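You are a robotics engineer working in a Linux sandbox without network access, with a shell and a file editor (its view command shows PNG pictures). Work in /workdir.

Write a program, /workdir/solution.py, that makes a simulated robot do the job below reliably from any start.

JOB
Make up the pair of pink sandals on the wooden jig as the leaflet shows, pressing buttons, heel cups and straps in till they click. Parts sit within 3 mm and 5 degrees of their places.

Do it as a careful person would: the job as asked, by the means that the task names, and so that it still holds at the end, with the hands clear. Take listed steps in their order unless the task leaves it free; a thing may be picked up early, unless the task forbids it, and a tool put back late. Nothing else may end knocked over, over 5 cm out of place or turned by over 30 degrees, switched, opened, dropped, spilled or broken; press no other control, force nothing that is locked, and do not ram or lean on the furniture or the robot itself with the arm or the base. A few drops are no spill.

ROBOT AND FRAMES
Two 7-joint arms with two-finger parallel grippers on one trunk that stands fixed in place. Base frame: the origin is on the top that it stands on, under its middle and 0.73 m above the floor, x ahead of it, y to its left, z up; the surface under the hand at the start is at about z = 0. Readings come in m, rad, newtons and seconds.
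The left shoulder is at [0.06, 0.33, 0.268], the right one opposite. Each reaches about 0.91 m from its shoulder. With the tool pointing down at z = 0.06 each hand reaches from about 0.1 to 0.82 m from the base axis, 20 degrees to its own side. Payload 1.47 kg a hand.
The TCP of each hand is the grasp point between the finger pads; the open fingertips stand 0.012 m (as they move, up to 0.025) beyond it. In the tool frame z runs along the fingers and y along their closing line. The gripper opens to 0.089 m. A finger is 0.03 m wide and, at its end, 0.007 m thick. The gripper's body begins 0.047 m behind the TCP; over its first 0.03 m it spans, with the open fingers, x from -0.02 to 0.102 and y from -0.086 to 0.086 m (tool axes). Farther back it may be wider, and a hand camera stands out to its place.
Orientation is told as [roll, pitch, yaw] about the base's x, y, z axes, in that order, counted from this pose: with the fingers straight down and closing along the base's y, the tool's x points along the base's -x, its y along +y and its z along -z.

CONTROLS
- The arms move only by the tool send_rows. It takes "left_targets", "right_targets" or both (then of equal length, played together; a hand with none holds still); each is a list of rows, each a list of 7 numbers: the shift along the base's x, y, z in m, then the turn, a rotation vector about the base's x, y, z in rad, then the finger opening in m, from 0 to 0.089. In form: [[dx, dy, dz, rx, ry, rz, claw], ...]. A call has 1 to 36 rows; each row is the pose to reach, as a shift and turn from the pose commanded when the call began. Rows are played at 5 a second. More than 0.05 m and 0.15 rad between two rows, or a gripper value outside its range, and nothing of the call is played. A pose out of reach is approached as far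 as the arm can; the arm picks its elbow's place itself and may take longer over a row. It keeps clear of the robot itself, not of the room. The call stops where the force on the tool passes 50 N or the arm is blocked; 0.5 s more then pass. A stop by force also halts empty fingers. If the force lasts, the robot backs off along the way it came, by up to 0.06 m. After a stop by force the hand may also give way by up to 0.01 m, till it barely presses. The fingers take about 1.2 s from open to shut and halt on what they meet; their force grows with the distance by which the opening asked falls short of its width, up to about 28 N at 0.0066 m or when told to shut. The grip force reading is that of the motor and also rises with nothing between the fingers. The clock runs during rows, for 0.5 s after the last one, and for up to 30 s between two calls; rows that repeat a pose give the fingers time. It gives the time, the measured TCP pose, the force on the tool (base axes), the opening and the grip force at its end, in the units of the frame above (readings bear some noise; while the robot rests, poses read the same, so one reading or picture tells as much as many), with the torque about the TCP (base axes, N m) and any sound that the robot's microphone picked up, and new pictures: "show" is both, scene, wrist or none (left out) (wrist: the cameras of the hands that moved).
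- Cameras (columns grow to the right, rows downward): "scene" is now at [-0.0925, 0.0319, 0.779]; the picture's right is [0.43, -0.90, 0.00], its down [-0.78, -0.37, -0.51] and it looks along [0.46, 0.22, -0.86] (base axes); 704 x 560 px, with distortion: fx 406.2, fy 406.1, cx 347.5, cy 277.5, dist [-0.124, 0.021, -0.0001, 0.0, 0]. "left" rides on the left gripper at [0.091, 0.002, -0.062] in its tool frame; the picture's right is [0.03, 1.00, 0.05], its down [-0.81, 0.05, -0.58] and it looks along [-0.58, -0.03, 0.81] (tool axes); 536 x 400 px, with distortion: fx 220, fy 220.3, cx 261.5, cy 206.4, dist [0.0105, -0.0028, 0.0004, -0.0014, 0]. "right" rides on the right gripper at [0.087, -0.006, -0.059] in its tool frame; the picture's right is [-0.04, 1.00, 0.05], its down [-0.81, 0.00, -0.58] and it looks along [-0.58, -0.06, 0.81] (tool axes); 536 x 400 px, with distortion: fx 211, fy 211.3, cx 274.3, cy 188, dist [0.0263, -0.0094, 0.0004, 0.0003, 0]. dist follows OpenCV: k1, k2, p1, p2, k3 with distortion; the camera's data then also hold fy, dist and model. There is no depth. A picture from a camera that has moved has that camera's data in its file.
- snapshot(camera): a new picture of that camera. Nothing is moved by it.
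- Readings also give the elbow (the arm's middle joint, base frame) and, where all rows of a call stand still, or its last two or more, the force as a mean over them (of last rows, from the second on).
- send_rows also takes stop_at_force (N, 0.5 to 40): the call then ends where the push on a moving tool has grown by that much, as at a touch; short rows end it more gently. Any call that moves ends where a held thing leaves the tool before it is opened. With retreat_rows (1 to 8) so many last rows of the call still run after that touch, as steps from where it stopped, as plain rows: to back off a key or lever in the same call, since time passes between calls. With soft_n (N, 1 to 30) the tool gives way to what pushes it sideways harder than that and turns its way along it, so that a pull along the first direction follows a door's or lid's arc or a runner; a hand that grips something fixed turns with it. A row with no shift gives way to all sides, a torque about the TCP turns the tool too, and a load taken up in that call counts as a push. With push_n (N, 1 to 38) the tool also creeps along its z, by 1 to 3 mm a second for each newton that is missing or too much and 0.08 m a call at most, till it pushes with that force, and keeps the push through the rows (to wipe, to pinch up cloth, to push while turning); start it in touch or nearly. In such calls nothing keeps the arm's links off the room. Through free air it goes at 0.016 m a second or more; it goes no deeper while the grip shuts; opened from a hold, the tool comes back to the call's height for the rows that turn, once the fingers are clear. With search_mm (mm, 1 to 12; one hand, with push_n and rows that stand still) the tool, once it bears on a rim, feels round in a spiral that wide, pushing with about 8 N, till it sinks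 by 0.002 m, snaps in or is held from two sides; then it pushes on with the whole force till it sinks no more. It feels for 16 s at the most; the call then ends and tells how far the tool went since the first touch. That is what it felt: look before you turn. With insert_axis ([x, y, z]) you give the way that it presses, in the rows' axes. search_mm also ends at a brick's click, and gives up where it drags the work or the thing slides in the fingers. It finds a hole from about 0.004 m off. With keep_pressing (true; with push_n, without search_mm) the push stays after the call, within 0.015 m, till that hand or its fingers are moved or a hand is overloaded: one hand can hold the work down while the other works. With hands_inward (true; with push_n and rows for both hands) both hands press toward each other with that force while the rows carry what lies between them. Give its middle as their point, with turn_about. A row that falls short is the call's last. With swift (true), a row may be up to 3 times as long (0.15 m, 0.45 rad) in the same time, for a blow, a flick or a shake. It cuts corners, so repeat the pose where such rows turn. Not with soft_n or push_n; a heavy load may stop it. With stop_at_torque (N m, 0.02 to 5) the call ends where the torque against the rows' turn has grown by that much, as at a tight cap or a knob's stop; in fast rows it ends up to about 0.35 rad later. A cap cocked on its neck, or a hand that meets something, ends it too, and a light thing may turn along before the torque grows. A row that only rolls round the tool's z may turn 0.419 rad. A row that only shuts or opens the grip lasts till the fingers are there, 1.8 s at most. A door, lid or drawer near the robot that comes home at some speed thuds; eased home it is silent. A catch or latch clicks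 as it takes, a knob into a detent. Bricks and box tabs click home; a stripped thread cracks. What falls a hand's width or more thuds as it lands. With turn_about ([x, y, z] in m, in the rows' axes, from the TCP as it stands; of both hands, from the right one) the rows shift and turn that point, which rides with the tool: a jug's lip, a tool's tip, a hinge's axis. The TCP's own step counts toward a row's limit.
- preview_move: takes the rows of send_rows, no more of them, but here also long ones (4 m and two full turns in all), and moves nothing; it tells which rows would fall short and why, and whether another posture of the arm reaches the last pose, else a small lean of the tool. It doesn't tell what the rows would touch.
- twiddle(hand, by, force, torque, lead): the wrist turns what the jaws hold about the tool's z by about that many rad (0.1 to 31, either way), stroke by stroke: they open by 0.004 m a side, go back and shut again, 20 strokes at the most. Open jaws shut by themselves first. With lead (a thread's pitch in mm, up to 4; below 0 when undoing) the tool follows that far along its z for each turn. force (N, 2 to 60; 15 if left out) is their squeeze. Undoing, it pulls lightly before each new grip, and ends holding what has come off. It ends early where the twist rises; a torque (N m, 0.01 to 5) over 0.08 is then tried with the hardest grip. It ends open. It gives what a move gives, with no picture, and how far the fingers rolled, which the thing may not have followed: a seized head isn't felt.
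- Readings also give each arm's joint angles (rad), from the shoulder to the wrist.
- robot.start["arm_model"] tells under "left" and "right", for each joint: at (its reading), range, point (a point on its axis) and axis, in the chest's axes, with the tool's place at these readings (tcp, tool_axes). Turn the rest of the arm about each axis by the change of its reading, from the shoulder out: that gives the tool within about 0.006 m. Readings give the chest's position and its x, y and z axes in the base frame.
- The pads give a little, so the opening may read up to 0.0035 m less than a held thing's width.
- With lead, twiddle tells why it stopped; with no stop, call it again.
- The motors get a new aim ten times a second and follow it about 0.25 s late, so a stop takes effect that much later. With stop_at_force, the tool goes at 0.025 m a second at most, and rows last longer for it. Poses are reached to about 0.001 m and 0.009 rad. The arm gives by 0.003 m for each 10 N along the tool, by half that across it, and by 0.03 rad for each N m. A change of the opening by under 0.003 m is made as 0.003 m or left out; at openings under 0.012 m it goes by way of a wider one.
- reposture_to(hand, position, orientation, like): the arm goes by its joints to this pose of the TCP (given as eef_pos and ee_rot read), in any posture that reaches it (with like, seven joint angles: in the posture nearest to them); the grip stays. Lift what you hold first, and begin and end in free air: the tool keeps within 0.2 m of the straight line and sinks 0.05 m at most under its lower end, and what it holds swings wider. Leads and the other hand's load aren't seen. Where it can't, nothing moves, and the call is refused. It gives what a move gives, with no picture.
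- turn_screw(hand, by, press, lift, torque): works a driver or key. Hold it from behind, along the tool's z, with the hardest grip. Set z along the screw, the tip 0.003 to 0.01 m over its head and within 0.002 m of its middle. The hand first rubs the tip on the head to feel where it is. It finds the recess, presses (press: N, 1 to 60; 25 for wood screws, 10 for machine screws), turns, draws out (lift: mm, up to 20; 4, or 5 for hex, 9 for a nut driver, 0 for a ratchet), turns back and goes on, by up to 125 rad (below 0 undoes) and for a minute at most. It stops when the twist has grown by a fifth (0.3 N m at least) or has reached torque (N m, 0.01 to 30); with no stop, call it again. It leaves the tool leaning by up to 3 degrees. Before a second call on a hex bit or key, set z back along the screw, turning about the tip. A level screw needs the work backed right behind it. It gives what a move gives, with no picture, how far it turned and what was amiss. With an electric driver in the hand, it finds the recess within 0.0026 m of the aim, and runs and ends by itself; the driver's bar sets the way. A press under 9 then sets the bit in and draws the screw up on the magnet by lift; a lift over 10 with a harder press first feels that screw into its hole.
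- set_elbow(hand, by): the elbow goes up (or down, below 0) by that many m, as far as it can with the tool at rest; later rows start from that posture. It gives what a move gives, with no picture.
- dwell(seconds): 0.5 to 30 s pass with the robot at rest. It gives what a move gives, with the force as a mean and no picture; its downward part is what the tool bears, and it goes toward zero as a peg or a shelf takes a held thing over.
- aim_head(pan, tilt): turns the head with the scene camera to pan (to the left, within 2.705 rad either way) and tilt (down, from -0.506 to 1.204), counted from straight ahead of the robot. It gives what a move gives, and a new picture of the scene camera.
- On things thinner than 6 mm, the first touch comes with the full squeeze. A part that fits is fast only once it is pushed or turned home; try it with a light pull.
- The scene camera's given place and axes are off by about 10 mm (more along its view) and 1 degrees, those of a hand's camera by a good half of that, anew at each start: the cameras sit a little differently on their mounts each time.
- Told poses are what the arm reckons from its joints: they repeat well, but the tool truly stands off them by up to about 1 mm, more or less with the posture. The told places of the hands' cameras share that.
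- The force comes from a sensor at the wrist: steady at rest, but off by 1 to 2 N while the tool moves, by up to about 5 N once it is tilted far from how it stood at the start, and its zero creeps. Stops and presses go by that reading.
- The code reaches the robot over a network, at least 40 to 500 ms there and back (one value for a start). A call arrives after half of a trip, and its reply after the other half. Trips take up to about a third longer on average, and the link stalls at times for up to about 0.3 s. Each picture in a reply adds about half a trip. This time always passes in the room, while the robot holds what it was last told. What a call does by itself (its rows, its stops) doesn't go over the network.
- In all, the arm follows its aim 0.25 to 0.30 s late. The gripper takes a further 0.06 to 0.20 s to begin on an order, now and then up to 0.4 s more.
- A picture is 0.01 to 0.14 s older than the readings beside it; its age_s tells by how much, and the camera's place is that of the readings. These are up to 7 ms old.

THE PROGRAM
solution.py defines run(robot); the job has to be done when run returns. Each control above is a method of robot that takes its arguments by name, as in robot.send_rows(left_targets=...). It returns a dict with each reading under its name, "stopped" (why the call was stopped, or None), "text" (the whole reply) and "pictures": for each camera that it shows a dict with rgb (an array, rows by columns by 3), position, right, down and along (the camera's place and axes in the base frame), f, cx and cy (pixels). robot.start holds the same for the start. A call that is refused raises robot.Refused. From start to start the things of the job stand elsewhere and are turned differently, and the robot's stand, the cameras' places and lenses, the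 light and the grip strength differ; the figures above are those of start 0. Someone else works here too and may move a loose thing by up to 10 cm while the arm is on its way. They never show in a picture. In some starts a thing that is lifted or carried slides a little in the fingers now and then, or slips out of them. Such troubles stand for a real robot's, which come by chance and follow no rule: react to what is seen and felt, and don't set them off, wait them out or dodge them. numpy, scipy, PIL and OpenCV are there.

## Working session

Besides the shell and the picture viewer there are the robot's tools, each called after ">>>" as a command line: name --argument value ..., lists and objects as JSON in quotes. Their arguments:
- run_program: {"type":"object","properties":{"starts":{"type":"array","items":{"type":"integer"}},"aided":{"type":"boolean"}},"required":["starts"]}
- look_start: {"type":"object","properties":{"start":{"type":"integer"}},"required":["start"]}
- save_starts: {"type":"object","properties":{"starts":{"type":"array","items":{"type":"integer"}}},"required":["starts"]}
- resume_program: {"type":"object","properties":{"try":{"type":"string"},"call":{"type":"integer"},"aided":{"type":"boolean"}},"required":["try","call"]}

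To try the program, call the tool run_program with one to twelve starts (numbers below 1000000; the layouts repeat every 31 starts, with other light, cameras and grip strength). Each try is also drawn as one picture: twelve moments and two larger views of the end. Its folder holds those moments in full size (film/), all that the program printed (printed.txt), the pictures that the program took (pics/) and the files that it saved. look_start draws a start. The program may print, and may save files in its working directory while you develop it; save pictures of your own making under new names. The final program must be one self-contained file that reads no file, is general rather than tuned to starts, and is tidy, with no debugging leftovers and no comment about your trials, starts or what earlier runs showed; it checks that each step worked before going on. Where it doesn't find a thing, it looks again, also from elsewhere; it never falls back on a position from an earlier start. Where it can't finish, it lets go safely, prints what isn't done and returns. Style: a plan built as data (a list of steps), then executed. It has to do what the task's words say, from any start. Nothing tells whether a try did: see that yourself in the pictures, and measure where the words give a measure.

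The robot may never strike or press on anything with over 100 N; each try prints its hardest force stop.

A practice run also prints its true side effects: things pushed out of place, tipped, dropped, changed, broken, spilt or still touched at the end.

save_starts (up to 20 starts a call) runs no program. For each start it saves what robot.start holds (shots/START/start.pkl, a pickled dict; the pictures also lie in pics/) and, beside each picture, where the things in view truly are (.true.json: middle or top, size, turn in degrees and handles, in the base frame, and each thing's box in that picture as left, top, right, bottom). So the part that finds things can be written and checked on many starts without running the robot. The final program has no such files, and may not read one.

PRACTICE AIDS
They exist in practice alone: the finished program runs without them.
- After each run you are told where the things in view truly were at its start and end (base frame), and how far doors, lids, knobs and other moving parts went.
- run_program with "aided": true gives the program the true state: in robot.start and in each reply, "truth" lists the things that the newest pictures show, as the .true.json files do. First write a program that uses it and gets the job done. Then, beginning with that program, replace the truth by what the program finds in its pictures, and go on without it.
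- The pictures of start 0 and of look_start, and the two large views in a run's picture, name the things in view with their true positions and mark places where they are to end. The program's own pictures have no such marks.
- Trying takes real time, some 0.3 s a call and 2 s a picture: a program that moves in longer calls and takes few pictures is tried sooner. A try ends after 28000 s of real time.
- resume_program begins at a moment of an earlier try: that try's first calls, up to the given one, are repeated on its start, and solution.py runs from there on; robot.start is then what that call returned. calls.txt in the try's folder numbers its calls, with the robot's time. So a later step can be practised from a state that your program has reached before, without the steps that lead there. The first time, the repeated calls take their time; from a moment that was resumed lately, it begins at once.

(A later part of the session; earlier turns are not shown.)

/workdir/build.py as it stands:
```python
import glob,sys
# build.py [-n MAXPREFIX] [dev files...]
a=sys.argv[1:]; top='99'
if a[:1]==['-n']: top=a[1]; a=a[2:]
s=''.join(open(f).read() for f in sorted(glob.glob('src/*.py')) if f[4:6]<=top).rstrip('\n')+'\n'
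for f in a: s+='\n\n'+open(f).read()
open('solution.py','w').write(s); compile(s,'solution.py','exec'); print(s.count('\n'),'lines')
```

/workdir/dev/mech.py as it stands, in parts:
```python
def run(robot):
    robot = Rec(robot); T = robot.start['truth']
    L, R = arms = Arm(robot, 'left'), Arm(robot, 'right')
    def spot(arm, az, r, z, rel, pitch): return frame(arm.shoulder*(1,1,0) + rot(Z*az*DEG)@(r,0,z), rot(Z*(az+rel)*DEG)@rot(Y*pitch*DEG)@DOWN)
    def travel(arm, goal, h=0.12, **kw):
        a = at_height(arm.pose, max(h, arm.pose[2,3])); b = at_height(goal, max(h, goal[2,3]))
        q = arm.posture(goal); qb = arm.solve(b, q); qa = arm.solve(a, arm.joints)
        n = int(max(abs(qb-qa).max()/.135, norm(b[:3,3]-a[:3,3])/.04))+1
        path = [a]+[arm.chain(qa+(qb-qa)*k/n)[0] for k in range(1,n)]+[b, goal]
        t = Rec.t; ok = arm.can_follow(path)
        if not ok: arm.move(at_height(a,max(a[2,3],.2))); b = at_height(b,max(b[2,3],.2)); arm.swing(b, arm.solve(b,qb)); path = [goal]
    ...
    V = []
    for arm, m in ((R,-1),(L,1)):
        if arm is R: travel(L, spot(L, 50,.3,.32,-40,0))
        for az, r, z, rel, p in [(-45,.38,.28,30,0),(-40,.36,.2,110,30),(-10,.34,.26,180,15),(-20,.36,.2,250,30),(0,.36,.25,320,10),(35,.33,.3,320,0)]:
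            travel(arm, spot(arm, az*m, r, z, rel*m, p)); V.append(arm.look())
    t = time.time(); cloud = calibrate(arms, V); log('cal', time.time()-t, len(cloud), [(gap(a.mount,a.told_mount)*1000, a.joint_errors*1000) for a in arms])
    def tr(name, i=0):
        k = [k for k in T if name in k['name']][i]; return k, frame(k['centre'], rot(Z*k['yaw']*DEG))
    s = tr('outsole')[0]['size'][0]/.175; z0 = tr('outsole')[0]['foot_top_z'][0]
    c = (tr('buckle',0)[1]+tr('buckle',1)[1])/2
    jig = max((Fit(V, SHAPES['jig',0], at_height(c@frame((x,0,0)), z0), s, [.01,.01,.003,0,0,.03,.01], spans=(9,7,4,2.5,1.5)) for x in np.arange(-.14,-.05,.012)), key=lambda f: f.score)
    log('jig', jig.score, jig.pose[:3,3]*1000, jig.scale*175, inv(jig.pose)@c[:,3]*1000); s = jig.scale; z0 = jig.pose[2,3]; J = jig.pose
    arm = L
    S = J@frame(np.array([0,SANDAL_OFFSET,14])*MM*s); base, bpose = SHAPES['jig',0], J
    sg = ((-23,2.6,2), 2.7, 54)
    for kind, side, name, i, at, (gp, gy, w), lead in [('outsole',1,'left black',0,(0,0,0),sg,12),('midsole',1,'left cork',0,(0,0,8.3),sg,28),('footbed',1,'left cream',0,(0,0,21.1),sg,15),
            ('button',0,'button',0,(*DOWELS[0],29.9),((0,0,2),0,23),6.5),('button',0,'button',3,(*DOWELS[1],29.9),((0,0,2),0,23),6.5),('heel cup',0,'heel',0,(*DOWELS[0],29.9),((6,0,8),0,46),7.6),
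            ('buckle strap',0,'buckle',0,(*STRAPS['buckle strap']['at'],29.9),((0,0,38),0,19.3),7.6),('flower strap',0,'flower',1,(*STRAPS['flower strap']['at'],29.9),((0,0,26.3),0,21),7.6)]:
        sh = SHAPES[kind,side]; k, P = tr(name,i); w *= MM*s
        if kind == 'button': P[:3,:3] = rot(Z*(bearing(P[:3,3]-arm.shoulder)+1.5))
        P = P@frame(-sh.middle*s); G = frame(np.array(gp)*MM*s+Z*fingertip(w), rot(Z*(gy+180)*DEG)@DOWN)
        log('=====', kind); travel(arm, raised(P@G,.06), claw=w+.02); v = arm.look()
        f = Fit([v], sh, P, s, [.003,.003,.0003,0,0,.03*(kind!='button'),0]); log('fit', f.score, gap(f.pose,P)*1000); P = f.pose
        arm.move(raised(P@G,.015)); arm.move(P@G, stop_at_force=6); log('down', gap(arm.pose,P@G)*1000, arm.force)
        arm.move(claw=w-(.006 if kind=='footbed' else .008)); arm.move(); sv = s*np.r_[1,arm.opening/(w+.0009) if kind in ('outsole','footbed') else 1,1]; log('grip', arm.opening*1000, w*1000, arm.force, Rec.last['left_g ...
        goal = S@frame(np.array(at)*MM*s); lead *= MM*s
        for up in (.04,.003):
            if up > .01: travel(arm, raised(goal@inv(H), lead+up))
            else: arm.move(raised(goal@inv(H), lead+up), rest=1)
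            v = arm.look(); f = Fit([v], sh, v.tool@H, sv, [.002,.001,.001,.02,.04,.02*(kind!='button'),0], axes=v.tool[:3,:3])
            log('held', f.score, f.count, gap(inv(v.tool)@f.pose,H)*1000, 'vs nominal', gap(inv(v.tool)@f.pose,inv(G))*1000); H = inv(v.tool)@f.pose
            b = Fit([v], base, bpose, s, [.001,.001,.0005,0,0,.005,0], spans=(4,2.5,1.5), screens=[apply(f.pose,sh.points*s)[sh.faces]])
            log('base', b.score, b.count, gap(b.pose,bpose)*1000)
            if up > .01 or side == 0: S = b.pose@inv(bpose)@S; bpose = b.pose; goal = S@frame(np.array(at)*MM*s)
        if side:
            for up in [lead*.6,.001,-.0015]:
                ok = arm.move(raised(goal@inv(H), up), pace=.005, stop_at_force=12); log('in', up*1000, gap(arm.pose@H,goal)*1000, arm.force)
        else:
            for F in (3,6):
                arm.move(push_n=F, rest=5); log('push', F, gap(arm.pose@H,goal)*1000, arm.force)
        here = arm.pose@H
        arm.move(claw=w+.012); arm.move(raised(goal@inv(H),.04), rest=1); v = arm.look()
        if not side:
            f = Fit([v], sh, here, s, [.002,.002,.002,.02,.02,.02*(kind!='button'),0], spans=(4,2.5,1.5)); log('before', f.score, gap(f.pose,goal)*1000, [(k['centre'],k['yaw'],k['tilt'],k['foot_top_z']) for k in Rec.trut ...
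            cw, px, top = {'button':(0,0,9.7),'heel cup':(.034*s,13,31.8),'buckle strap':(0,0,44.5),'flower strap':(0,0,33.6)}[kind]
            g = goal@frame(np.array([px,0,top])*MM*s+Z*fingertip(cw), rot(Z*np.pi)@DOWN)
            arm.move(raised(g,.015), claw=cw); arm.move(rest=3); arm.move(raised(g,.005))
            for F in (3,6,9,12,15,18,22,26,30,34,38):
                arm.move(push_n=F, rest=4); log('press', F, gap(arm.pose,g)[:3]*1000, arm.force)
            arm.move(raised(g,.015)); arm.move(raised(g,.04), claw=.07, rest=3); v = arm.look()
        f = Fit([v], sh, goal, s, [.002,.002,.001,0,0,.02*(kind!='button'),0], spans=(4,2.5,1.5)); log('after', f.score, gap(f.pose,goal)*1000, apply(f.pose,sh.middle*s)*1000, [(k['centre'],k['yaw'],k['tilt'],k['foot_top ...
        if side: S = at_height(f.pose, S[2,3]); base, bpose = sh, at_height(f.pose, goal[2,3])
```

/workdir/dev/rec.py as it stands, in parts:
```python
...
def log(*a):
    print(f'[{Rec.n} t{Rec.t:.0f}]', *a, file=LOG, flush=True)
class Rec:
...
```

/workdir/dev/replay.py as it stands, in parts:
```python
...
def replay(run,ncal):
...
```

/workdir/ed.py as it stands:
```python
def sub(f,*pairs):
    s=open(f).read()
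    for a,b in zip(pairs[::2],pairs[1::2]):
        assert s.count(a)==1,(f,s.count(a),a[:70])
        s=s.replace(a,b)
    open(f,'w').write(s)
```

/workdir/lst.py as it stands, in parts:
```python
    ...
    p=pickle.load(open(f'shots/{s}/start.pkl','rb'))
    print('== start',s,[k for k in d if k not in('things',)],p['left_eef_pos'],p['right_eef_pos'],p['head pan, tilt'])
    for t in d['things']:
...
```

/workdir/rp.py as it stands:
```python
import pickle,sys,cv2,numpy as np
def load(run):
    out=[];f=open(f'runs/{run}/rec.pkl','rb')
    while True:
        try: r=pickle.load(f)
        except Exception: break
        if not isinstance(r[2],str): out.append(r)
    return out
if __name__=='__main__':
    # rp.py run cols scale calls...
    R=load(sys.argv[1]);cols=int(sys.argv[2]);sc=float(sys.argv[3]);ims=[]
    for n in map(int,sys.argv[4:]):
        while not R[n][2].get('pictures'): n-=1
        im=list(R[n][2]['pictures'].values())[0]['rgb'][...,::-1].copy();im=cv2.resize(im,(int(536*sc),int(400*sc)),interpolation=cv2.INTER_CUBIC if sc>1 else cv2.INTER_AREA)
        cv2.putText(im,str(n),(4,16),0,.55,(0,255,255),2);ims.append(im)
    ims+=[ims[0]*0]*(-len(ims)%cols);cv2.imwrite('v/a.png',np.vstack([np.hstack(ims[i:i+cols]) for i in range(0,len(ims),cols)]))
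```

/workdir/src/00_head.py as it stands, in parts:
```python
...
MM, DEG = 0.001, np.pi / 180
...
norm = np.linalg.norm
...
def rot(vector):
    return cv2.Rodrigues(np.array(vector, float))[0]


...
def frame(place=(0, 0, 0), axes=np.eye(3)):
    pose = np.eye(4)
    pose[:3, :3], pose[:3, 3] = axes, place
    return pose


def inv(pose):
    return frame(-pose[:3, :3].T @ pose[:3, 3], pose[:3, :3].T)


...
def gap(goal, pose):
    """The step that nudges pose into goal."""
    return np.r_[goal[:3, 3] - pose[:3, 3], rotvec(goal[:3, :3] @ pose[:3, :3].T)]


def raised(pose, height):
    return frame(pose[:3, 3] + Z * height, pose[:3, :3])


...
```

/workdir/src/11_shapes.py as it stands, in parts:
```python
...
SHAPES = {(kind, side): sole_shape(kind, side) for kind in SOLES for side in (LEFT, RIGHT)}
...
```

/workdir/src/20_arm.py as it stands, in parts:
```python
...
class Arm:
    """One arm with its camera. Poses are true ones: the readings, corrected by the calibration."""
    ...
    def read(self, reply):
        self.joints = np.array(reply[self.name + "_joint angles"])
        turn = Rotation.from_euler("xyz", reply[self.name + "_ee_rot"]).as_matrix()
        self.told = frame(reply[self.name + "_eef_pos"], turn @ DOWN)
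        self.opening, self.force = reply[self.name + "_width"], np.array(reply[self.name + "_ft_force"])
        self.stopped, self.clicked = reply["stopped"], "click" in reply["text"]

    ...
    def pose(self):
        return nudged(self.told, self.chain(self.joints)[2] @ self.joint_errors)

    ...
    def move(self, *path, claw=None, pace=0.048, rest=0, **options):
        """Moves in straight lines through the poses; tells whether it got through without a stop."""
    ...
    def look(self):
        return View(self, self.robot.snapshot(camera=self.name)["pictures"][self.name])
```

View /workdir/v/a.png

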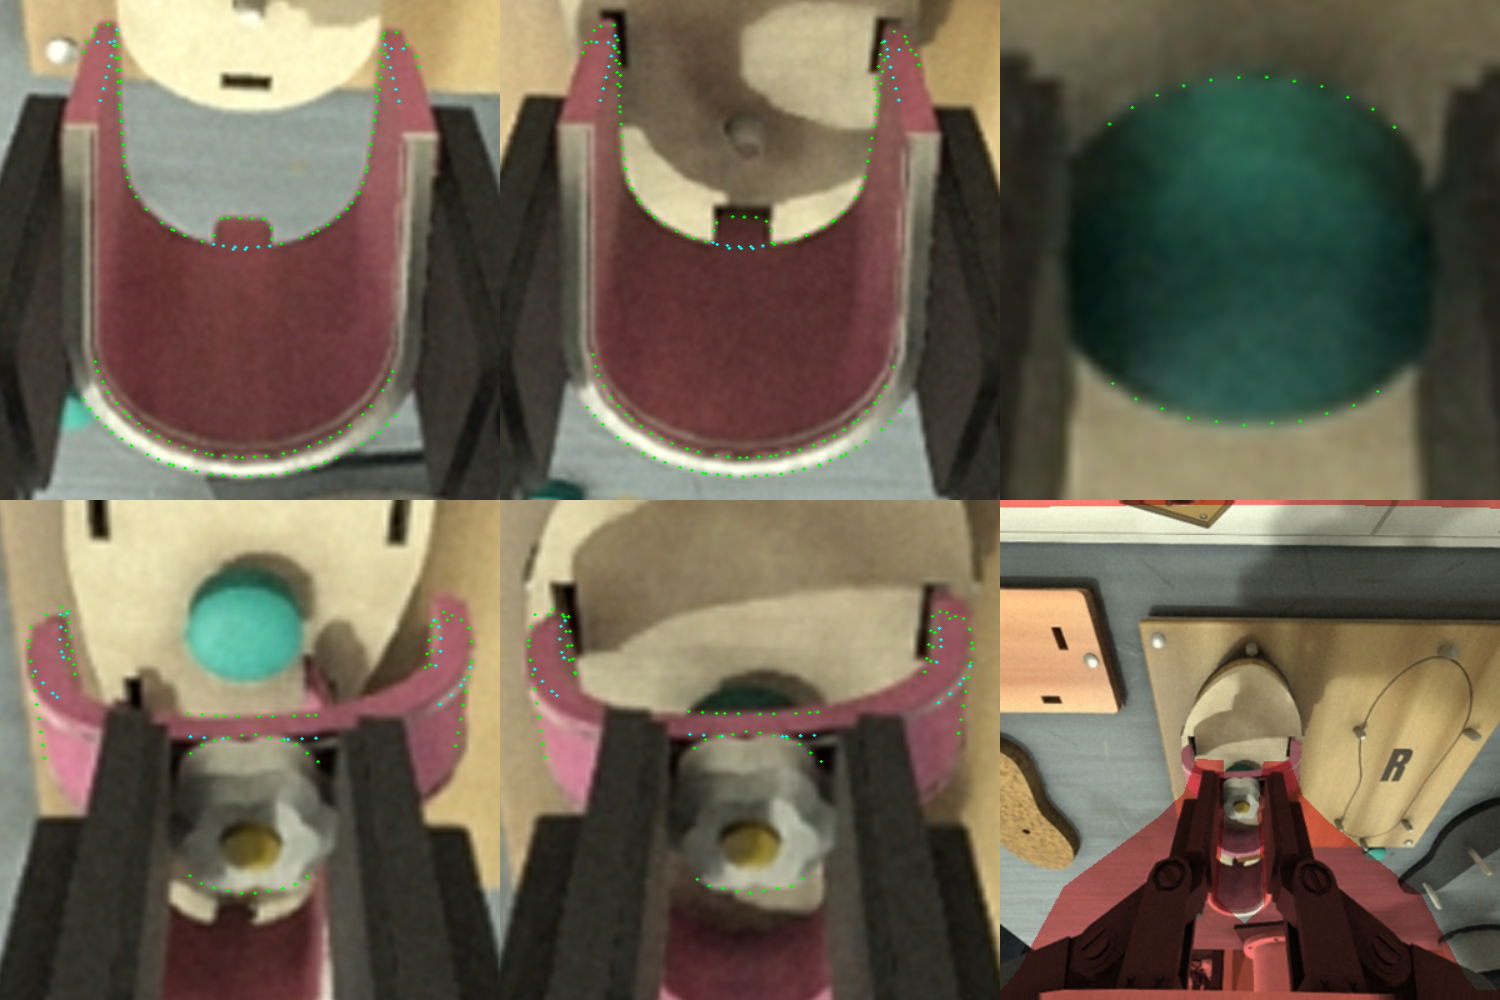

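```bash
cd /workdir && python3 - <<'E'
import ed
ed.sub('dev/mech.py',"((0,0,38),0,19.3)","((0,0,2.5),0,46)","((0,0,26.3),0,21)","((0,0,2.5),0,61.5)","((6,0,8),0,46)","((6,0,4),0,46)",
"""            for F in (3,6):
                arm.move(push_n=F, rest=5); log('push', F, gap(arm.pose@H,goal)*1000, arm.force)
""","""            arm.move(raised(goal@inv(H), lead+.002)); log('aim', gap(arm.pose@H,goal)*1000)
            arm.move(raised(goal@inv(H), .002), pace=.002); log('in', gap(arm.pose@H,goal)*1000, arm.force)
            if gap(arm.pose@H,goal)[2]>.004: arm.move(push_n=10, search_mm=3); log('search', gap(arm.pose@H,goal)*1000, arm.force)
            for F in (6,10):
                arm.move(push_n=F, rest=3); log('push', F, gap(arm.pose@H,goal)*1000, arm.force)
""","(3,6,9,12,15,18,22,26,30,34,38)","(6,12,18,24,30,38)")
E
python3 build.py dev/rec.py dev/mech.py
```

```text
722 lines
```

>>> run_program --starts '[89]' --aided true

```text
start 89: the program ran to its end; ended at 363 s after 257 calls; force stops 0; side effects: none; picture: runs/009_start89/film.png
truly, at the start (base frame, m): left black outsole middle [0.433, 0.44, 0.013], turned -23.0 degrees; left cork midsole middle [0.298, 0.004, 0.001], turned 167.0 degrees; left cream footbed middle [0.48, 0.616, -0.001], turned -26.0 degrees; right black outsole middle [0.291, 0.101, 0.013], turned -23.0 degrees; right cork midsole middle [0.458, 0.529, 0.001], turned 163.0 degrees; right cream footbed middle [0.278, -0.098, -0.001], turned 10.0 degrees; teal cushion button middle [0.3, 0.461, -0.001], turned -19.0 degrees; teal cushion button middle [0.182, 0.265, -0.001], turned 148.0 degrees; pink heel cup middle [0.583, 0.416, 0.02], turned -13.0 degrees; pink buckle strap middle [0.607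, 0.497, 0.026], turned -13.0 degrees; pink flower strap middle [0.741, 0.479, 0.005], turned 164.0 degrees; teal cushion button middle [0.314, 0.189, -0.001], turned 161.0 degrees; teal cushion button middle [0.261, 0.294, -0.001], turned 139.0 degrees; pink heel cup middle [0.54, -0.114, 0.016], turned 164.0 degrees; pink buckle strap middle [0.484, -0.039, 0.026], turned -13.0 degrees; pink flower strap middle [0.463, -0.129, 0.02], turned -13.0 degrees
truly, at the end (base frame, m): left black outsole middle [0.477, 0.307, 0.027], turned -14.0 degrees; left cork midsole middle [0.316, -0.001, 0.001], turned 172.0 degrees; left cream footbed middle [0.477, 0.307, 0.023], turned -14.0 degrees; right black outsole middle [0.291, 0.101, 0.013], turned -23.0 degrees; right cork midsole middle [0.458, 0.529, 0.001], turned 163.0 degrees; right cream footbed middle [0.278, -0.098, -0.001], turned 10.0 degrees; teal cushion button middle [0.405, 0.318, 0.032], turned -144.0 degrees; teal cushion button middle [0.182, 0.265, -0.001], turned 148.0 degrees; pink heel cup middle [0.344, 0.313, 0.018], turned 166.0 degrees; pink buckle strap middle [0.449, 0.311, 0.037], turned -169.0 degrees; pink flower strap middle [0.741, 0.479, 0.005], turned 164.0 degrees; teal cushion button middle [0.314, 0.189, -0.001], turned 161.0 degrees; teal cushion button middle [0.494, 0.281, 0.032], turned -65.0 degrees; pink heel cup middle [0.54, -0.114, 0.016], turned 164.0 degrees; pink buckle strap middle [0.484, -0.039, 0.026], turned -13.0 degrees; pink flower strap middle [0.52, 0.294, 0.048], turned -12.0 degrees
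```

```bash
cd /workdir && cat $(ls -d runs/*_start89 | tail -1)/log.txt | grep -v "travel \| down \| fit \|short" | cut -c1-210 | sed 's/  */ /g' | awk '/== button/{f=1} f||/after|>|grip/'
```

```text
[49 t65] grip 48.800000000000004 55.10348820248921 [-0.1 0.3 2.7] 5.1
[60 t75] after 0.6256651125376184 [-0.16 0.03 0.17 0. 0. 10.95] [476.27 307.57 27.72] [([0.476, 0.308, 0.027], -12.0, 0, [0.009, 0.046])]
[68 t89] grip 55.9 55.10348820248921 [-0.2 -0.1 0.2] 23.4
[70 t91] > stopped in row 4 (left hand): the held thing left the tool; the commanded pose is now the measured one
[81 t103] after 0.020051502267612927 [ 0.17 -0.98 -0.12 0. 0. 5.42] [476.45 306.59 23.86] []
[88 t112] grip 51.7 55.10348820248921 [0.2 0.5 1.5] 6.5
[99 t122] after 0.2104409761143612 [ 0.18 -0.14 1.23 0. 0. 1.62] [476.62 306.44 36.23] [([0.476, 0.305, 0.046], -11.0, 33, [0.021, 0.072])]
[99 t122] ===== button
[106 t133] grip 23.599999999999998 23.470004234393553 [-0.3 -0.3 0.1] 21.5
[109 t140] held 0.7655644781791374 26 [ -0.42 -0.91 -0.28 -0.8 -15.73 0. ] vs nominal [ 0.6 -0.14 -0.95 1.42 -8.68 0.87]
[109 t140] base 0.1951521990866487 344 [-0.67 1.68 0.44 0. 0. 14.28]
[111 t141] held 0.8613683125050052 28 [ -0.62 -0.26 -0.38 -0.24 -18.15 0. ] vs nominal [ -0.01 -0.41 -1.33 1.17 -26.83 0.88]
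[111 t141] base 0.055546592190927425 290 [-0.92 -1.02 0.24 0. 0. -1.88]
[112 t142] aim [-0.35 -0.14 10.25 4.86 2.74 0.46]
[113 t144] in [-0.01 -0.98 5.94 3.48 0.97 -1.56] [-3.2 -1.7 10.4]
[114 t163] > the left tool went since the first touch: [-0.0073, 0.0036, -0.0194] | stopped in row 1 (left hand): it sank and bears again, or is held from two sides; the commanded pose is now the measured one
[114 t163] search [-10.79 2.91 -11.93 -16.74 140.72 -88.55] [-1.2 0.1 3.5]
[115 t165] push 6 [-10.69 2.91 -12.03 -16.74 140.72 -88.55] [-1.8 0.3 5.2]
[116 t166] push 10 [-10.03 2.45 -13.54 -15.28 138.3 -88.68] [-1.3 0.7 8.6]
[119 t170] before 0.2041978286585475 [-10.51 2.5 -13.12 -15.6 138.09 -88.71] [([0.405, 0.323, 0.039], -134.0, 50, [0.024, 0.055])]
[123 t176] press 6 [ 0.18 0.4 -1.88] [ 1.2 -0.2 3.6]
[124 t177] press 12 [ 1.78 -0.1 -4.49] [-0.3 0. 11.9]
[125 t179] press 18 [ 2.38 -0.1 -4.99] [-2.1 0.7 17.7]
[126 t181] press 24 [ 2.48 -0.1 -5.69] [-4.8 -0.4 24.8]
[127 t182] press 30 [ 2.68 -0.1 -6.19] [-6.5 -0.7 29.7]
[128 t184] press 38 [ 2.98 -0. -6.8 ] [-9.8 -0.7 37.1]
[131 t186] after 0.1811410673470001 [-0.63 -0.32 0.12 0. 0. 0. ] [416.2 319.09 45.23] [([0.405, 0.322, 0.039], -134.0, 44, [0.024, 0.054])]
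[131 t186] ===== button
[138 t197] grip 23.099999999999998 23.470004234393553 [0. 0.1 0.4] 18.9
[141 t201] held 0.7560780641551857 26 [ 0.45 0.64 0.16 0.08 0.1 -0. ] vs nominal [-0.36 -0.59 0.58 4.37 -0.22 -5.16]
[141 t201] base 0.10403363097294911 218 [ 1.56 -0.8 -0.24 0. 0. -0.13]
[143 t202] held 0.9682811532248536 26 [ 0.14 0.17 -0.17 -1.55 -15.39 -0. ] vs nominal [ -0.23 -0.42 0.42 2.85 -15.61 -5.13]
[143 t202] base 0.16838436889421107 238 [ 0.55 -1.23 0. 0. 0. -0.91]
[144 t204] aim [ 0.57 0.05 8.72 -3.86 0.37 -0.96]
[145 t205] in [ 1.31 -0.4 6.12 -2.09 -1.03 -0.93] [-3.4 1.4 8.5]
[146 t210] > the left tool went since the first touch: [-0.0016, -0.0019, -0.0044] | stopped in row 1 (left hand): it sank and bears again, or is held from two sides; the commanded pose is now the measured on
[146 t210] search [-0.32 -2.37 1.62 -4.8 0.58 -8.98] [-0.6 0.1 4.5]
[147 t211] push 6 [-0.22 -2.44 1.92 -3.82 0.37 -8.96] [-0.8 0.3 6.4]
[148 t213] push 10 [ 0.01 -2.55 1.42 -4.03 -0.61 -8.97] [-1.7 0.7 10. ]
[151 t215] before 0.0020670600322478354 [-0.01 -2.55 1.43 -4.02 -0.63 -8.97] [([0.493, 0.28, 0.032], -64.0, 180, [0.027, 0.037])]
[155 t221] press 6 [-0.17 0.27 -6.83] [-1.1 0.5 3.6]
[156 t222] press 12 [ -0.07 -0.32 -11.13] [-3.3 1.2 9.8]
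[157 t224] press 18 [ 0.24 -0.21 -13.23] [-5.4 1.2 16.7]
[158 t226] press 24 [ 0.14 -0.21 -14.33] [-8.3 2.5 23.8]
[159 t227] press 30 [ 0.34 -0.01 -15.13] [-10.5 3.9 30.2]
[160 t229] press 38 [ 0.44 -0.11 -15.62] [-13.5 5. 37.6]
[163 t231] after 8.81768161842847e-05 [-0.02 0. 0. 0. 0. 0. ] [495.37 302.12 44.88] [([0.493, 0.281, 0.032], -64.0, 180, [0.027, 0.037])]
[163 t231] ===== heel cup
[170 t243] grip 46.1 46.940008468787106 [ 0. -0.3 0.4] 16.4
[173 t250] held 0.7756074738730363 187 [ 0.59 -0.46 -0.44 9.2 -2.47 -3.18] vs nominal [ 0.59 -0.36 0.38 4.72 -7.58 -6.56]
[173 t250] base 0.12921421173103004 339 [-0.23 -2.02 -0.1 0. 0. -4.22]
[175 t251] held 0.7085489878061102 193 [ 0.71 0.05 -0.53 0.31 -3.48 -2.95] vs nominal [ 1.3 -0.3 -0.15 5.02 -11.07 -9.5 ]
[175 t251] base 0.1412109268692978 306 [-0.53 -0.88 0.36 0. 0. -8.38]
[176 t252] aim [-0.03 0.18 10.48 8.58 -3.96 1.22]
[177 t254] in [0.33 0.49 4.32 4.81 1.94 1.13] [-2.3 0.4 6.3]
[178 t260] > the left tool went since the first touch: [-0.0003, 0.0003, -0.0068] | stopped in row 1 (left hand): it sank and bears again, or is held from two sides; the commanded pose is now the measured one
[178 t260] search [ 0.33 0.79 -2.48 7.32 -0.74 -6.87] [-0.2 -0.1 0.7]
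[179 t262] push 6 [ 0.77 0.47 -2.66 9.93 1.72 -7.86] [-1.8 0.7 3.9]
[180 t263] push 10 [ 1.33 0.36 -3.56 9.5 -0.24 -7.86] [-0.1 -0.4 4.9]
[183 t266] before 0.0669286760585747 [ 1.49 -0.32 -3.43 11.35 -0.7 -7.53] [([0.418, 0.303, 0.044], -12.0, 36, [0.008, 0.081])]
[187 t271] press 6 [-0.75 0.33 -9.36] [-0.2 -0.2 0. ]
[188 t273] press 12 [ -0.97 0.66 -32.7 ] [ 0. -0.1 0.2]
[189 t275] press 18 [ 0.29 0.69 -48.45] [-4.1 2.1 14.2]
[190 t277] press 24 [ 0.1 0.79 -49.84] [-9. 2.5 24.5]
[191 t279] press 30 [ 0.2 0.79 -50.14] [-11.5 2.9 29.8]
[192 t280] press 38 [ 0.4 0.49 -50.24] [-15.1 3.9 37.5]
[193 t281] > stopped in row 2 (left hand): the held thing left the tool; the commanded pose is now the measured one
[195 t283] after 0.12191146838509827 [-0.65 -1.53 0.16 0. 0. 3.59] [418.27 313.63 54.42] [([0.412, 0.306, 0.042], -12.0, 26, [0.009, 0.075])]
[195 t283] ===== buckle strap
[202 t291] grip 46.4 46.940008468787106 [0. 0.1 0.1] 18.4
[205 t299] held 0.6988474202708318 236 [ -0.35 -0.83 -0.24 0.71 -11.82 0.6 ] vs nominal [-0.01 -0.46 0.08 0.23 -9.36 0.64]
[205 t299] base 0.19526323015376462 298 [0.5 0.25 0.05 0. 0. 2.87]
[207 t300] held 0.6553409420156878 240 [-0.11 -0.13 0.12 2.4 1.41 -0.61] vs nominal [-0.12 -0.59 0.21 2.64 -7.95 0.02]
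[207 t300] base 0.17230979955365647 254 [ 0.28 -0.66 -0.05 0. 0. -1.38]
[208 t301] aim [ 0.44 0.05 9.87 7.24 -1.91 -2.64]
[209 t302] in [-0.02 0.05 1.95 -0.27 -3.38 -1.73] [-0.3 -0.3 -0.2]
[210 t304] push 6 [ 0.63 -0.43 -5.46 1.09 -1.62 -0.74] [-3.4 0.2 8.2]
[211 t305] push 10 [ 1.13 -0.33 -5.46 1.09 -1.62 -1.74] [-3.8 -1.2 10.4]
[214 t308] before 0.6470641986360461 [ 1.87 -0.87 -4.95 0.85 1.79 -0.28] [([0.473, 0.306, 0.054], -12.0, 0, [0.027, 0.081])]
[218 t314] press 6 [-0.41 0.19 -4.85] [-2. 0.1 7.3]
[219 t315] press 12 [-0.31 0.39 -4.95] [-2.8 0. 11. ]
[220 t317] press 18 [ 1.29 -0.21 -4.95] [-4.3 0.7 16.6]
[221 t318] press 24 [ 2.09 -0.11 -5.06] [-5.9 0.3 24.2]
[222 t320] press 30 [ 2.89 -0.11 -7.66] [-6. 0.7 27.8]
[223 t322] press 38 [ 4.79 -0.12 -7.96] [-8.1 1.1 37.3]
[226 t324] after 0.289958711764979 [-2.86 0.21 0. 0. 0. -5.41] [468. 306.67 59.02] [([0.449, 0.311, 0.043], -12.0, 68, [0.024, 0.062])]
[226 t324] ===== flower strap
[233 t333] grip 62.4 62.756750452834936 [-0.1 0.3 0. ] 17.2
[236 t337] held 0.6451119524526071 216 [ 0.13 0.36 -0.58 1.15 -9.57 5.12] vs nominal [ 0.53 -0.56 -0.92 0.36 -2.16 2.29]
[236 t337] base 0.28260607745502747 232 [ 0.76 2.3 -0.28 0. 0. 5.52]
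[238 t338] held 0.5737752012660966 212 [-0.1 -0.14 -0.02 0.26 -4.74 0.68] vs nominal [ 0.43 -0.7 -0.93 0.62 -6.9 2.98]
[238 t338] base 0.2382539949654799 225 [0.1 0.43 0.09 0. 0. 0.74]
[239 t339] aim [-0.79 -0.35 9.23 -0.76 4.88 -3.02]
[240 t341] in [-0.41 -1.16 1.42 -0.59 5.86 -3.03] [-0.1 0.2 -0.2]
[241 t342] push 6 [ 0.09 -0.96 -5.39 -0.62 5.87 -3.04] [-2. -0.6 5.9]
[242 t344] push 10 [ 0.24 -1.12 -7.7 -3.19 3.34 -5.06] [-1.1 -0.1 8.7]
[245 t347] before 0.6231955538023347 [ -0.17 -1.6 -5.13 -11.64 -1.3 5.36] [([0.52, 0.294, 0.048], -12.0, 0, [0.027, 0.069])]
[249 t352] press 6 [ 0.01 0.43 -6.24] [-0.8 0.8 5.2]
[250 t354] press 12 [ 0.61 -0.07 -8.14] [-3.9 0.9 11.2]
[251 t356] press 18 [ 1.01 0.23 -8.84] [-6.7 -0.4 17.4]
[252 t357] press 24 [ 1.31 0.23 -9.14] [-9. 0.6 24.1]
[253 t359] press 30 [ 2.01 0.03 -9.04] [-10.8 0.4 29.8]
[254 t361] press 38 [ 4.81 -0.38 -8.55] [-10.3 -0.1 37.7]
[257 t363] after 0.6177422242493307 [ 2.05 -2.04 -1.45 0. 0. -4.67] [521.96 293.61 51.81] [([0.52, 0.294, 0.048], -12.0, 0, [0.027, 0.069])]
```

```bash
cd /workdir && python3 - <<'E'
import ed
ed.sub('dev/mech.py',"    for kind, side, name, i, at, (gp, gy, w), lead in [","    todo = [",",0,61.5),7.6)]:\n",",0,61.5),7.6)]\n    again = None\n    while todo:\n        kind, side, name, i, at, (gp, gy, w), lead = job = todo.pop(0)\n",
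"k, P = tr(name,i); w *= MM*s","k, P = tr(name,i); w *= MM*s\n        if again is not None: P, again = again, None",
"            if up > .01: travel(arm, raised(goal@inv(H), lead+up))\n            else: arm.move","            if up < .01: arm.move",
"        for up in (.04,.003):","""        travel(arm, raised(goal@inv(H), lead+.04))
        if arm.stopped:
            arm.move(raised(arm.pose,.1),claw=.08,rest=5); arm.look(); k = min((k for k in Rec.truth if name in k['name']), key=lambda k: norm(k['centre']-arm.pose[:3,3])); log('fell', k)
            if k['tilt']<3: again = frame(k['centre'], rot(Z*k['yaw']*DEG)); todo.insert(0,job)
            continue
        for up in (.04,.003):""")
E
python3 build.py dev/rec.py dev/mech.py
```

```text
730 lines
```

>>> run_program --starts '[89]' --aided true

```text
start 89: the program ran to its end; ended at 346 s after 247 calls; force stops 0; side effects: none; picture: runs/010_start89/film.png
truly, at the start (base frame, m): left black outsole middle [0.433, 0.44, 0.013], turned -23.0 degrees; left cork midsole middle [0.298, 0.004, 0.001], turned 167.0 degrees; left cream footbed middle [0.48, 0.616, -0.001], turned -26.0 degrees; right black outsole middle [0.291, 0.101, 0.013], turned -23.0 degrees; right cork midsole middle [0.458, 0.529, 0.001], turned 163.0 degrees; right cream footbed middle [0.278, -0.098, -0.001], turned 10.0 degrees; teal cushion button middle [0.3, 0.461, -0.001], turned -19.0 degrees; teal cushion button middle [0.182, 0.265, -0.001], turned 148.0 degrees; pink heel cup middle [0.583, 0.416, 0.02], turned -13.0 degrees; pink buckle strap middle [0.607, 0.497, 0.026], turned -13.0 degrees; pink flower strap middle [0.741, 0.479, 0.005], turned 164.0 degrees; teal cushion button middle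 [0.314, 0.189, -0.001], turned 161.0 degrees; teal cushion button middle [0.261, 0.294, -0.001], turned 139.0 degrees; pink heel cup middle [0.54, -0.114, 0.016], turned 164.0 degrees; pink buckle strap middle [0.484, -0.039, 0.026], turned -13.0 degrees; pink flower strap middle [0.463, -0.129, 0.02], turned -13.0 degrees
truly, at the end (base frame, m): left black outsole middle [0.477, 0.308, 0.027], turned -13.0 degrees; left cork midsole middle [0.362, 0.046, 0.008], turned -153.0 degrees; left cream footbed middle [0.477, 0.308, 0.023], turned -13.0 degrees; right black outsole middle [0.291, 0.101, 0.013], turned -23.0 degrees; right cork midsole middle [0.458, 0.529, 0.001], turned 163.0 degrees; right cream footbed middle [0.278, -0.098, -0.001], turned 10.0 degrees; teal cushion button middle [0.419, 0.322, 0.046], turned -149.0 degrees; teal cushion button middle [0.182, 0.265, -0.001], turned 148.0 degrees; pink heel cup middle [0.42, 0.322, 0.041], turned -12.0 degrees; pink buckle strap middle [0.472, 0.308, 0.054], turned -13.0 degrees; pink flower strap middle [0.741, 0.479, 0.005], turned 164.0 degrees; teal cushion button middle [0.314, 0.189, -0.001], turned 161.0 degrees; teal cushion button middle [0.473, 0.307, 0.032], turned -166.0 degrees; pink heel cup middle [0.54, -0.114, 0.016], turned 164.0 degrees; pink buckle strap middle [0.484, -0.039, 0.026], turned -13.0 degrees; pink flower strap middle [0.514, 0.293, 0.048], turned -16.0 degrees
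```

```bash
cd /workdir && cat $(ls -d runs/*_start89 | tail -1)/log.txt | grep -v "travel \| down \| fit \|short" | cut -c1-170 | sed 's/  */ /g;s/vs nominal.*//' | awk '/== button/{f=1} f||/after|>|fell/'
```

```text
[60 t75] after 0.6614560684002622 [ 0.28 -0.9 0.16 0. 0. -1.97] [476.53 306.56 27.74] [([0.477, 0.307, 0.027], -13.0, 0, [0.009, 0.046])]
[70 t92] > stopped in row 13 (left hand): the held thing left the tool; the commanded pose is now the measured one
[72 t95] fell {'name': 'left cork midsole', 'centre': [0.362, 0.046, 0.008], 'size': [0.179, 0.072, 0.013], 'yaw': -153.0, 'tilt': 12, 'foot_top_z': [-0.006, 0.023]}
[90 t114] after 0.16697874777782315 [ 0.08 -0.38 -1.8 0. 0. -35.27] [476.61 306.17 33.22] [([0.476, 0.307, 0.023], -13.0, 0, [0.018, 0.027])]
[90 t114] ===== button
[97 t126] grip 23.599999999999998 23.47242237270315 [-0.3 -0.2 0.3] 21.7
[100 t134] held 0.8267149891723847 27 [ -0.29 -0.36 -0.22 -0.23 -14.65 -0. ] 
[100 t134] base 0.16349508898615298 335 [-1.94 -0.39 -0.44 0. 0. -4.1 ]
[102 t135] held 0.8801518622504679 27 [-0.05 -0.14 0.01 0.61 -6.64 0. ] 
[102 t135] base 0.09810953353225309 289 [-1.01 -0.1 -0.66 0. 0. -6.93]
[103 t136] aim [-0.05 -0.37 8.55 4.32 -0.68 -3.28]
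[104 t137] in [ 0.59 -0.14 7.35 1.84 -2.05 -3.32] [-5.5 0.3 12.6]
[105 t145] > the left tool went since the first touch: [-0.0031, -0.0036, 0.0022] | stopped in row 1 (left hand): it sank and bears again, or is held from two sides; th
[105 t145] search [ -1.73 -3.54 5.57 9.21 -23.86 7.08] [0.7 1.6 0.7]
[106 t146] push 6 [ -0.91 -2.33 3.97 13.1 -24.92 10.2 ] [-0.6 5.3 5.6]
[107 t148] push 10 [ -0.56 -2.15 3.57 12.59 -26.84 12.22] [-1.4 6.8 8.9]
[110 t151] before 0.8330163314617085 [ -0.51 -2.2 3.54 13.8 -21.87 12.17] [([0.417, 0.32, 0.047], -148.0, 0, [0.042, 0.052])]
[113 t155] > heard: snap
[114 t156] press 6 [-0.31 -1.8 2.49] [-3. 0.1 6.1]
[115 t158] press 12 [-0.21 -1.9 2.39] [-4. 1. 12.3]
[116 t160] press 18 [-0.01 -1.9 2.29] [-6.6 0.8 17.5]
[117 t162] press 24 [ 0.19 -1.8 2.29] [-9.2 -1.1 24.1]
[118 t163] press 30 [ 0.59 -2. 2.29] [-11.7 -1. 29.4]
[119 t165] press 38 [ 0.99 -1.9 2.19] [-13.2 -0.2 35.7]
[122 t168] after 0.8235999112665706 [-0.37 -1.37 0.42 0. 0. 0. ] [416.24 321.18 43.78] [([0.419, 0.321, 0.046], -149.0, 0, [0.041, 0.051])]
[122 t168] ===== button
[129 t178] grip 23.099999999999998 23.47242237270315 [-0.4 1. 7.4] 19.2
[132 t183] held 0.4198702565094101 25 [-0.4 -1.67 -0.23 -4.82 -5.2 -0. ] 
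[132 t183] base 0.0959360793077918 221 [-0.5 -0.37 0.15 0. 0. -0.51]
[134 t184] held 0.9581733612594328 26 [-0.16 -0.73 -0.07 0.14 -7.77 0. ] 
[134 t184] base 0.057825487107669146 254 [ 0.74 0.55 -0.1 0. 0. 0.69]
[135 t185] aim [-2.34 1.12 7.11 0.99 1.74 10.21]
[136 t187] in [-2.17 0.99 3.91 3.45 3.15 10.23] [-4.1 1.9 11.4]
[137 t188] push 6 [-2.14 1.23 4.2 1. 1.74 12.22] [0.8 0.7 3.8]
[138 t190] push 10 [-2.03 1.25 4.2 1.96 1.48 10.22] [-3.2 1.8 10.8]
[141 t192] before 0.06555900930123448 [-2.13 0.68 4.28 2.21 1.72 10.22] [([0.472, 0.298, 0.032], 170.0, 180, [0.027, 0.037])]
[145 t198] press 6 [-0.1 0.45 -5.63] [-0.9 0.7 3.4]
[146 t200] press 12 [-0.09 0.05 -9.63] [-3.5 2. 9.4]
[147 t201] press 18 [ 0.21 0.05 -11.73] [-3.6 2.1 16.8]
[148 t203] press 24 [ 0.11 -0.15 -12.83] [-6.2 3.2 23.8]
[149 t204] press 30 [ 0.11 -0.05 -13.53] [-9.1 4.5 29.7]
[150 t206] press 38 [ 0.31 -0.15 -14.33] [-11.9 5.8 37.1]
[153 t209] after 0.1232876736386852 [ 0.47 -0.22 -0.1 0. 0. 0. ] [492.33 301.27 43.31] [([0.472, 0.298, 0.032], 170.0, 180, [0.027, 0.037])]
[153 t209] ===== heel cup
[160 t220] grip 46.1 46.9448447454063 [-0.1 0. 0.5] 17.6
[163 t227] held 0.7552710237519995 188 [ 0.62 0.18 -0.29 5.43 -4.89 -2.9 ] 
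[163 t227] base 0.13470490739054464 339 [ 0.5 0.16 -0.24 0. 0. -1.25]
[165 t229] held 0.6472594652881595 191 [ 1.13 0.11 0.15 0.95 55.46 -2.58] 
[165 t229] base 0.10510763953642839 291 [0.16 0.7 0.01 0. 0. 0.42]
[166 t230] aim [-0.38 -0.45 9.19 -1.07 -1.21 1.35]
[167 t231] in [-0.02 -0.37 1.58 -1.63 -3.15 1.33] [0.2 0. 0.1]
[168 t233] push 6 [ 0.26 -0.13 -4.48 -0.23 1.62 1.32] [-1.4 -0.1 5.5]
[169 t234] push 10 [ 1.02 -0.33 -5.4 -0.79 -0.3 -0.68] [-0.9 -0.2 8.7]
[172 t238] before 0.5621734365719862 [ 0.74 -0.38 -2.97 -24.98 0.3 0.19] [([0.419, 0.324, 0.048], -16.0, 1, [0.027, 0.07])]
[176 t243] press 6 [-0.88 0.32 -4.13] [-2.3 1. 8. ]
[177 t245] press 12 [ 0.02 -0.48 -5.73] [-1.6 -1. 10.1]
[178 t247] press 18 [ 0.52 -0.38 -7.23] [-5. 0.4 18.9]
[179 t249] press 24 [ 1.12 -0.68 -7.63] [-5.3 -0.1 24.5]
[180 t250] press 30 [ 2.02 -0.88 -8.33] [-5.5 0.1 28.9]
[181 t252] > heard: snap
[181 t252] press 38 [ 0.93 -0.68 -12.82] [-10.7 0.7 37.7]
[182 t253] > stopped in row 1 (left hand): the held thing left the tool; the commanded pose is now the measured one
[184 t254] after 0.23528893855990796 [ 0.69 0. -0.46 0. 0. 0.25] [418.78 323.48 51.86] [([0.42, 0.322, 0.041], -13.0, 0, [0.02, 0.062])]
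[184 t254] ===== buckle strap
[191 t263] grip 46.4 46.9448447454063 [-0.3 -0.1 0.1] 16.7
[194 t270] held 0.7148255387740801 235 [ 0. 0.09 0.08 0.21 -7.22 -2.83] 
[194 t270] base 0.09980693929001426 298 [ 0.16 0.35 -0.06 0. 0. -0.74]
[196 t272] held 0.6313444980134294 233 [-0.32 -0.06 0.14 1.23 -3.32 0.42] 
[196 t272] base 0.09211848911663147 259 [-0.22 -0.29 -0.11 0. 0. -2.02]
[197 t273] aim [ 0.1 0.5 9.03 -1.51 -0.51 -0.53]
[198 t274] in [ 0.51 -0.64 5.22 -6.88 -1.04 -3.6 ] [-2.9 -0.3 8.2]
[199 t284] > the left tool went since the first touch: [-0.0011, -0.003, -0.0081] | stopped in row 1 (left hand): it sank and bears again, or is held from two sides; th
[199 t284] search [ -0.18 -2.86 -3.07 16.48 -14.63 41.73] [-0.5 0.4 1. ]
[200 t285] push 6 [ 0.5 -3.09 -3.08 11.63 -13.36 39.66] [-2. 0.5 6.6]
[201 t286] push 10 [ 0.98 -3.16 -3.08 8.67 -16.71 40.66] [-1.9 -0.4 8.5]
[204 t289] before 0.6405732275369169 [ 1.44 -3.65 -2.95 1.23 -9.64 37.35] [([0.47, 0.309, 0.054], -14.0, 0, [0.027, 0.081])]
[208 t295] press 6 [-0.35 0.38 -2.74] [-1.6 0.2 6.6]
[209 t296] press 12 [ 0.25 0.48 -2.84] [-2.5 0.1 10.7]
[210 t298] press 18 [ 1.55 0.18 -2.84] [-4.2 0.6 18.6]
[211 t300] press 24 [ 2.25 0.28 -3.25] [-6.1 0.3 24.3]
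[212 t301] press 30 [ 3.05 0.48 -5.45] [-7.1 1. 28.8]
[213 t303] press 38 [ 5.55 0.07 -5.35] [-7.8 0.4 37.4]
[216 t306] after 0.6522924736507375 [ 1.44 -3.47 -0.72 0. 0. 17.46] [469.99 308.45 56.17] [([0.472, 0.308, 0.054], -13.0, 1, [0.027, 0.081])]
[216 t306] ===== flower strap
[223 t316] grip 62.4 62.763216344401904 [-0.3 0.9 2.4] 18.9
[226 t320] held 0.5768234442590098 211 [ 0.73 0.49 -0.54 1.27 -7.01 -1.03] 
[226 t320] base 0.13722535313036907 233 [-0.96 -1.07 0.15 0. 0. 0.61]
[228 t321] held 0.5747210866862421 214 [ 0.38 -0.05 -0.29 -2.65 -3.34 0.12] 
[228 t321] base 0.08726163070963346 223 [ 0.49 0.33 0. 0. 0. -0.72]
[229 t322] aim [-1.55 -1.21 6.91 -4.84 13.38 -2.41]
[230 t324] in [-1.52 -0.95 -0.68 -1.44 7.2 -2.45] [0. 0.2 0.1]
[231 t325] push 6 [-0.7 -0.65 -3.48 -1.72 6.24 -2.46] [-0.8 1.1 5.5]
[232 t327] push 10 [-0.88 -1.11 -4.98 -4.2 4.87 -3.46] [-0.9 0.9 6.6]
[235 t330] before 0.6001822111069576 [-1.55 -1.35 -3.03 0.8 -1.6 0.6 ] [([0.514, 0.293, 0.048], -16.0, 0, [0.027, 0.069])]
[239 t336] press 6 [ 0.55 0.13 -4.21] [-0.8 -0.1 5.9]
[240 t337] press 12 [ 0.75 0.33 -6.31] [-3. -0.1 10.9]
[241 t339] press 18 [ 0.85 0.12 -6.81] [-5.3 1.2 18.1]
[242 t341] press 24 [ 1.15 0.13 -7.11] [-7.7 1.1 24.2]
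[243 t342] press 30 [ 1.45 0.22 -7.41] [-9.9 1.1 28.9]
[244 t344] press 38 [ 1.75 0.12 -7.71] [-12.4 1.8 36.9]
[247 t346] after 0.6428527027900595 [-0.06 -1.84 -0.47 0. 0. 0.1 ] [515.07 292.18 51.01] [([0.514, 0.293, 0.048], -16.0, 0, [0.027, 0.069])]
```

```bash
cd /workdir && cat > t4.py <<'E'
exec(open('dev/replay.py').read())
for run,n in (('009_start89',70),('010_start89',70),('007_start27',71),('008_start58',209)):
    r=load(run)[n][2];print(r['left_width'],r['left_gripper_force'],r['left_eef_pos'],[k for k in r if not k.startswith(('left_','right_'))])
r=load('010_start89')[181][2];print({k:r[k] for k in r if not k.startswith(('left_','right_','text','truth','chest'))})
R,arms,V,cloud=replay('008_start58',12); a=arms['left']
s=open('dev/mech.py').read()
i=s.index("    V = []");j=s.index("    def tr(");s=s[:i]+f"    L.mount=np.array({a.mount.tolist()}); L.joint_errors=np.array({a.joint_errors.tolist()}); T={R[0][2]['truth']!r}\n"+s[j:]
i=s.index("    s = tr('outsole')");j=s.index("    sg = ");s=s[:i]+"    s=178.5/175; arm=L; S=frame((.4768,.3082,.0096),rot(Z*-12.6*DEG)); base,bpose=SHAPES['footbed',1],raised(S,.0215)\n"+s[j:]
s=s.replace("again = None\n    while","again = None; todo=todo[5:]\n    while").replace("L, R = arms = Arm(robot, 'left'), Arm(robot, 'right')","L = Arm(robot, 'left')").replace("robot = Rec(robot); T = robot.start['truth']",f"robot = Rec(robot); robot.start = dict(robot.dwell(seconds=.5), pictures=robot.snapshot(camera='left')['pictures'], arm_model={R[0][2]['arm_model']!r})")
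s=s.replace("for F in (6,10):","for F in (3,6,10):").replace("(6,12,18,24,30,38)","(4,8,12,16,20,24,28,33,38)")
open('dev/mech2.py','w').write(s)
E
OMP_NUM_THREADS=1 python3 t4.py; python3 build.py dev/rec.py dev/mech2.py; sed -n '165,168p' runs/008_start58/calls.txt | cut -c1-100
```

```text
0.0467 0.0 [0.3193, -0.0042, 0.2005] ['stopped', 'text', 't', "left joints allow a turn about the tool's z of", 'chest position', 'chest axes', 'head pan, tilt', 'stopped in row 4 (left hand)', 'truth', 'pictures']
0.0467 0.0 [0.388, 0.0753, 0.1205] ['stopped', 'text', 't', "left joints allow a turn about the tool's z of", 'chest position', 'chest axes', 'head pan, tilt', 'stopped in row 13 (left hand)', 'truth', 'pictures']
0.0511 0.0 [0.3284, 0.003, 0.1213] ['stopped', 'text', 't', "left joints allow a turn about the tool's z of", 'chest position', 'chest axes', 'head pan, tilt', 'stopped in row 5 (left hand)', 'truth', 'pictures']
0.0095 0.1 [0.4708, 0.3132, 0.1537] ['stopped', 'text', 't', "left joints allow a turn about the tool's z of", 'chest position', 'chest axes', 'head pan, tilt', 'stopped in row 34 (left hand)', 'truth', 'pictures']
{'stopped': None, 't': 252.0, "left joints allow a turn about the tool's z of": [3.665, -3.142], 'head pan, tilt': [0.368, 1.028], 'heard': 'snap', 'pictures': {}}
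720 lines
165 249.3 s send_rows
166 249.6 s snapshot
167 250.0 s preview_move
168 256.6 s send_rows
```

>>> resume_program --try "008_start58" --call 166 --aided true

```text
start 58: the program ran to its end; ended at 432 s after 108 calls; force stops 0; side effects: none; picture: runs/011_start58/film.png
truly, at the start (base frame, m): left black outsole middle [0.433, 0.44, 0.013], turned -23.0 degrees; left cork midsole middle [0.298, 0.004, 0.001], turned 167.0 degrees; left cream footbed middle [0.48, 0.616, -0.001], turned -26.0 degrees; right black outsole middle [0.291, 0.101, 0.013], turned -23.0 degrees; right cork midsole middle [0.458, 0.529, 0.001], turned 163.0 degrees; right cream footbed middle [0.278, -0.098, -0.001], turned 10.0 degrees; teal cushion button middle [0.3, 0.461, -0.001], turned -19.0 degrees; teal cushion button middle [0.182, 0.265, -0.001], turned 148.0 degrees; pink heel cup middle [0.583, 0.416, 0.02], turned -13.0 degrees; pink buckle strap middle [0.607, 0.497, 0.026], turned -13.0 degrees; pink flower strap middle [0.741, 0.479, 0.005], turned 164.0 degrees; teal cushion button middle [0.314, 0.189, -0.001], turned 161.0 degrees; teal cushion button middle [0.261, 0.294, -0.001], turned 139.0 degrees; pink heel cup middle [0.54, -0.114, 0.016], turned 164.0 degrees; pink buckle strap middle [0.484, -0.039, 0.026], turned -13.0 degrees; pink flower strap middle [0.463, -0.129, 0.02], turned -13.0 degrees
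truly, at the end (base frame, m): left black outsole middle [0.477, 0.307, 0.027], turned -13.0 degrees; left cork midsole middle [0.477, 0.307, 0.025], turned -13.0 degrees; left cream footbed middle [0.477, 0.306, 0.036], turned -13.0 degrees; right black outsole middle [0.291, 0.101, 0.013], turned -23.0 degrees; right cork midsole middle [0.458, 0.529, 0.001], turned 163.0 degrees; right cream footbed middle [0.278, -0.098, -0.001], turned 10.0 degrees; teal cushion button middle [0.207, 0.439, -0.001], turned -16.0 degrees; teal cushion button middle [0.182, 0.265, -0.001], turned 148.0 degrees; pink heel cup middle [0.42, 0.32, 0.054], turned -13.0 degrees; pink buckle strap middle [0.471, 0.311, 0.06], turned -13.0 degrees; pink flower strap middle [0.741, 0.479, 0.005], turned 164.0 degrees; teal cushion button middle [0.314, 0.189, -0.001], turned 161.0 degrees; teal cushion button middle [0.495, 0.303, 0.046], turned 54.0 degrees; pink heel cup middle [0.54, -0.114, 0.016], turned 164.0 degrees; pink buckle strap middle [0.484, -0.039, 0.026], turned -13.0 degrees; pink flower strap middle [0.519, 0.296, 0.054], turned -13.0 degrees
```

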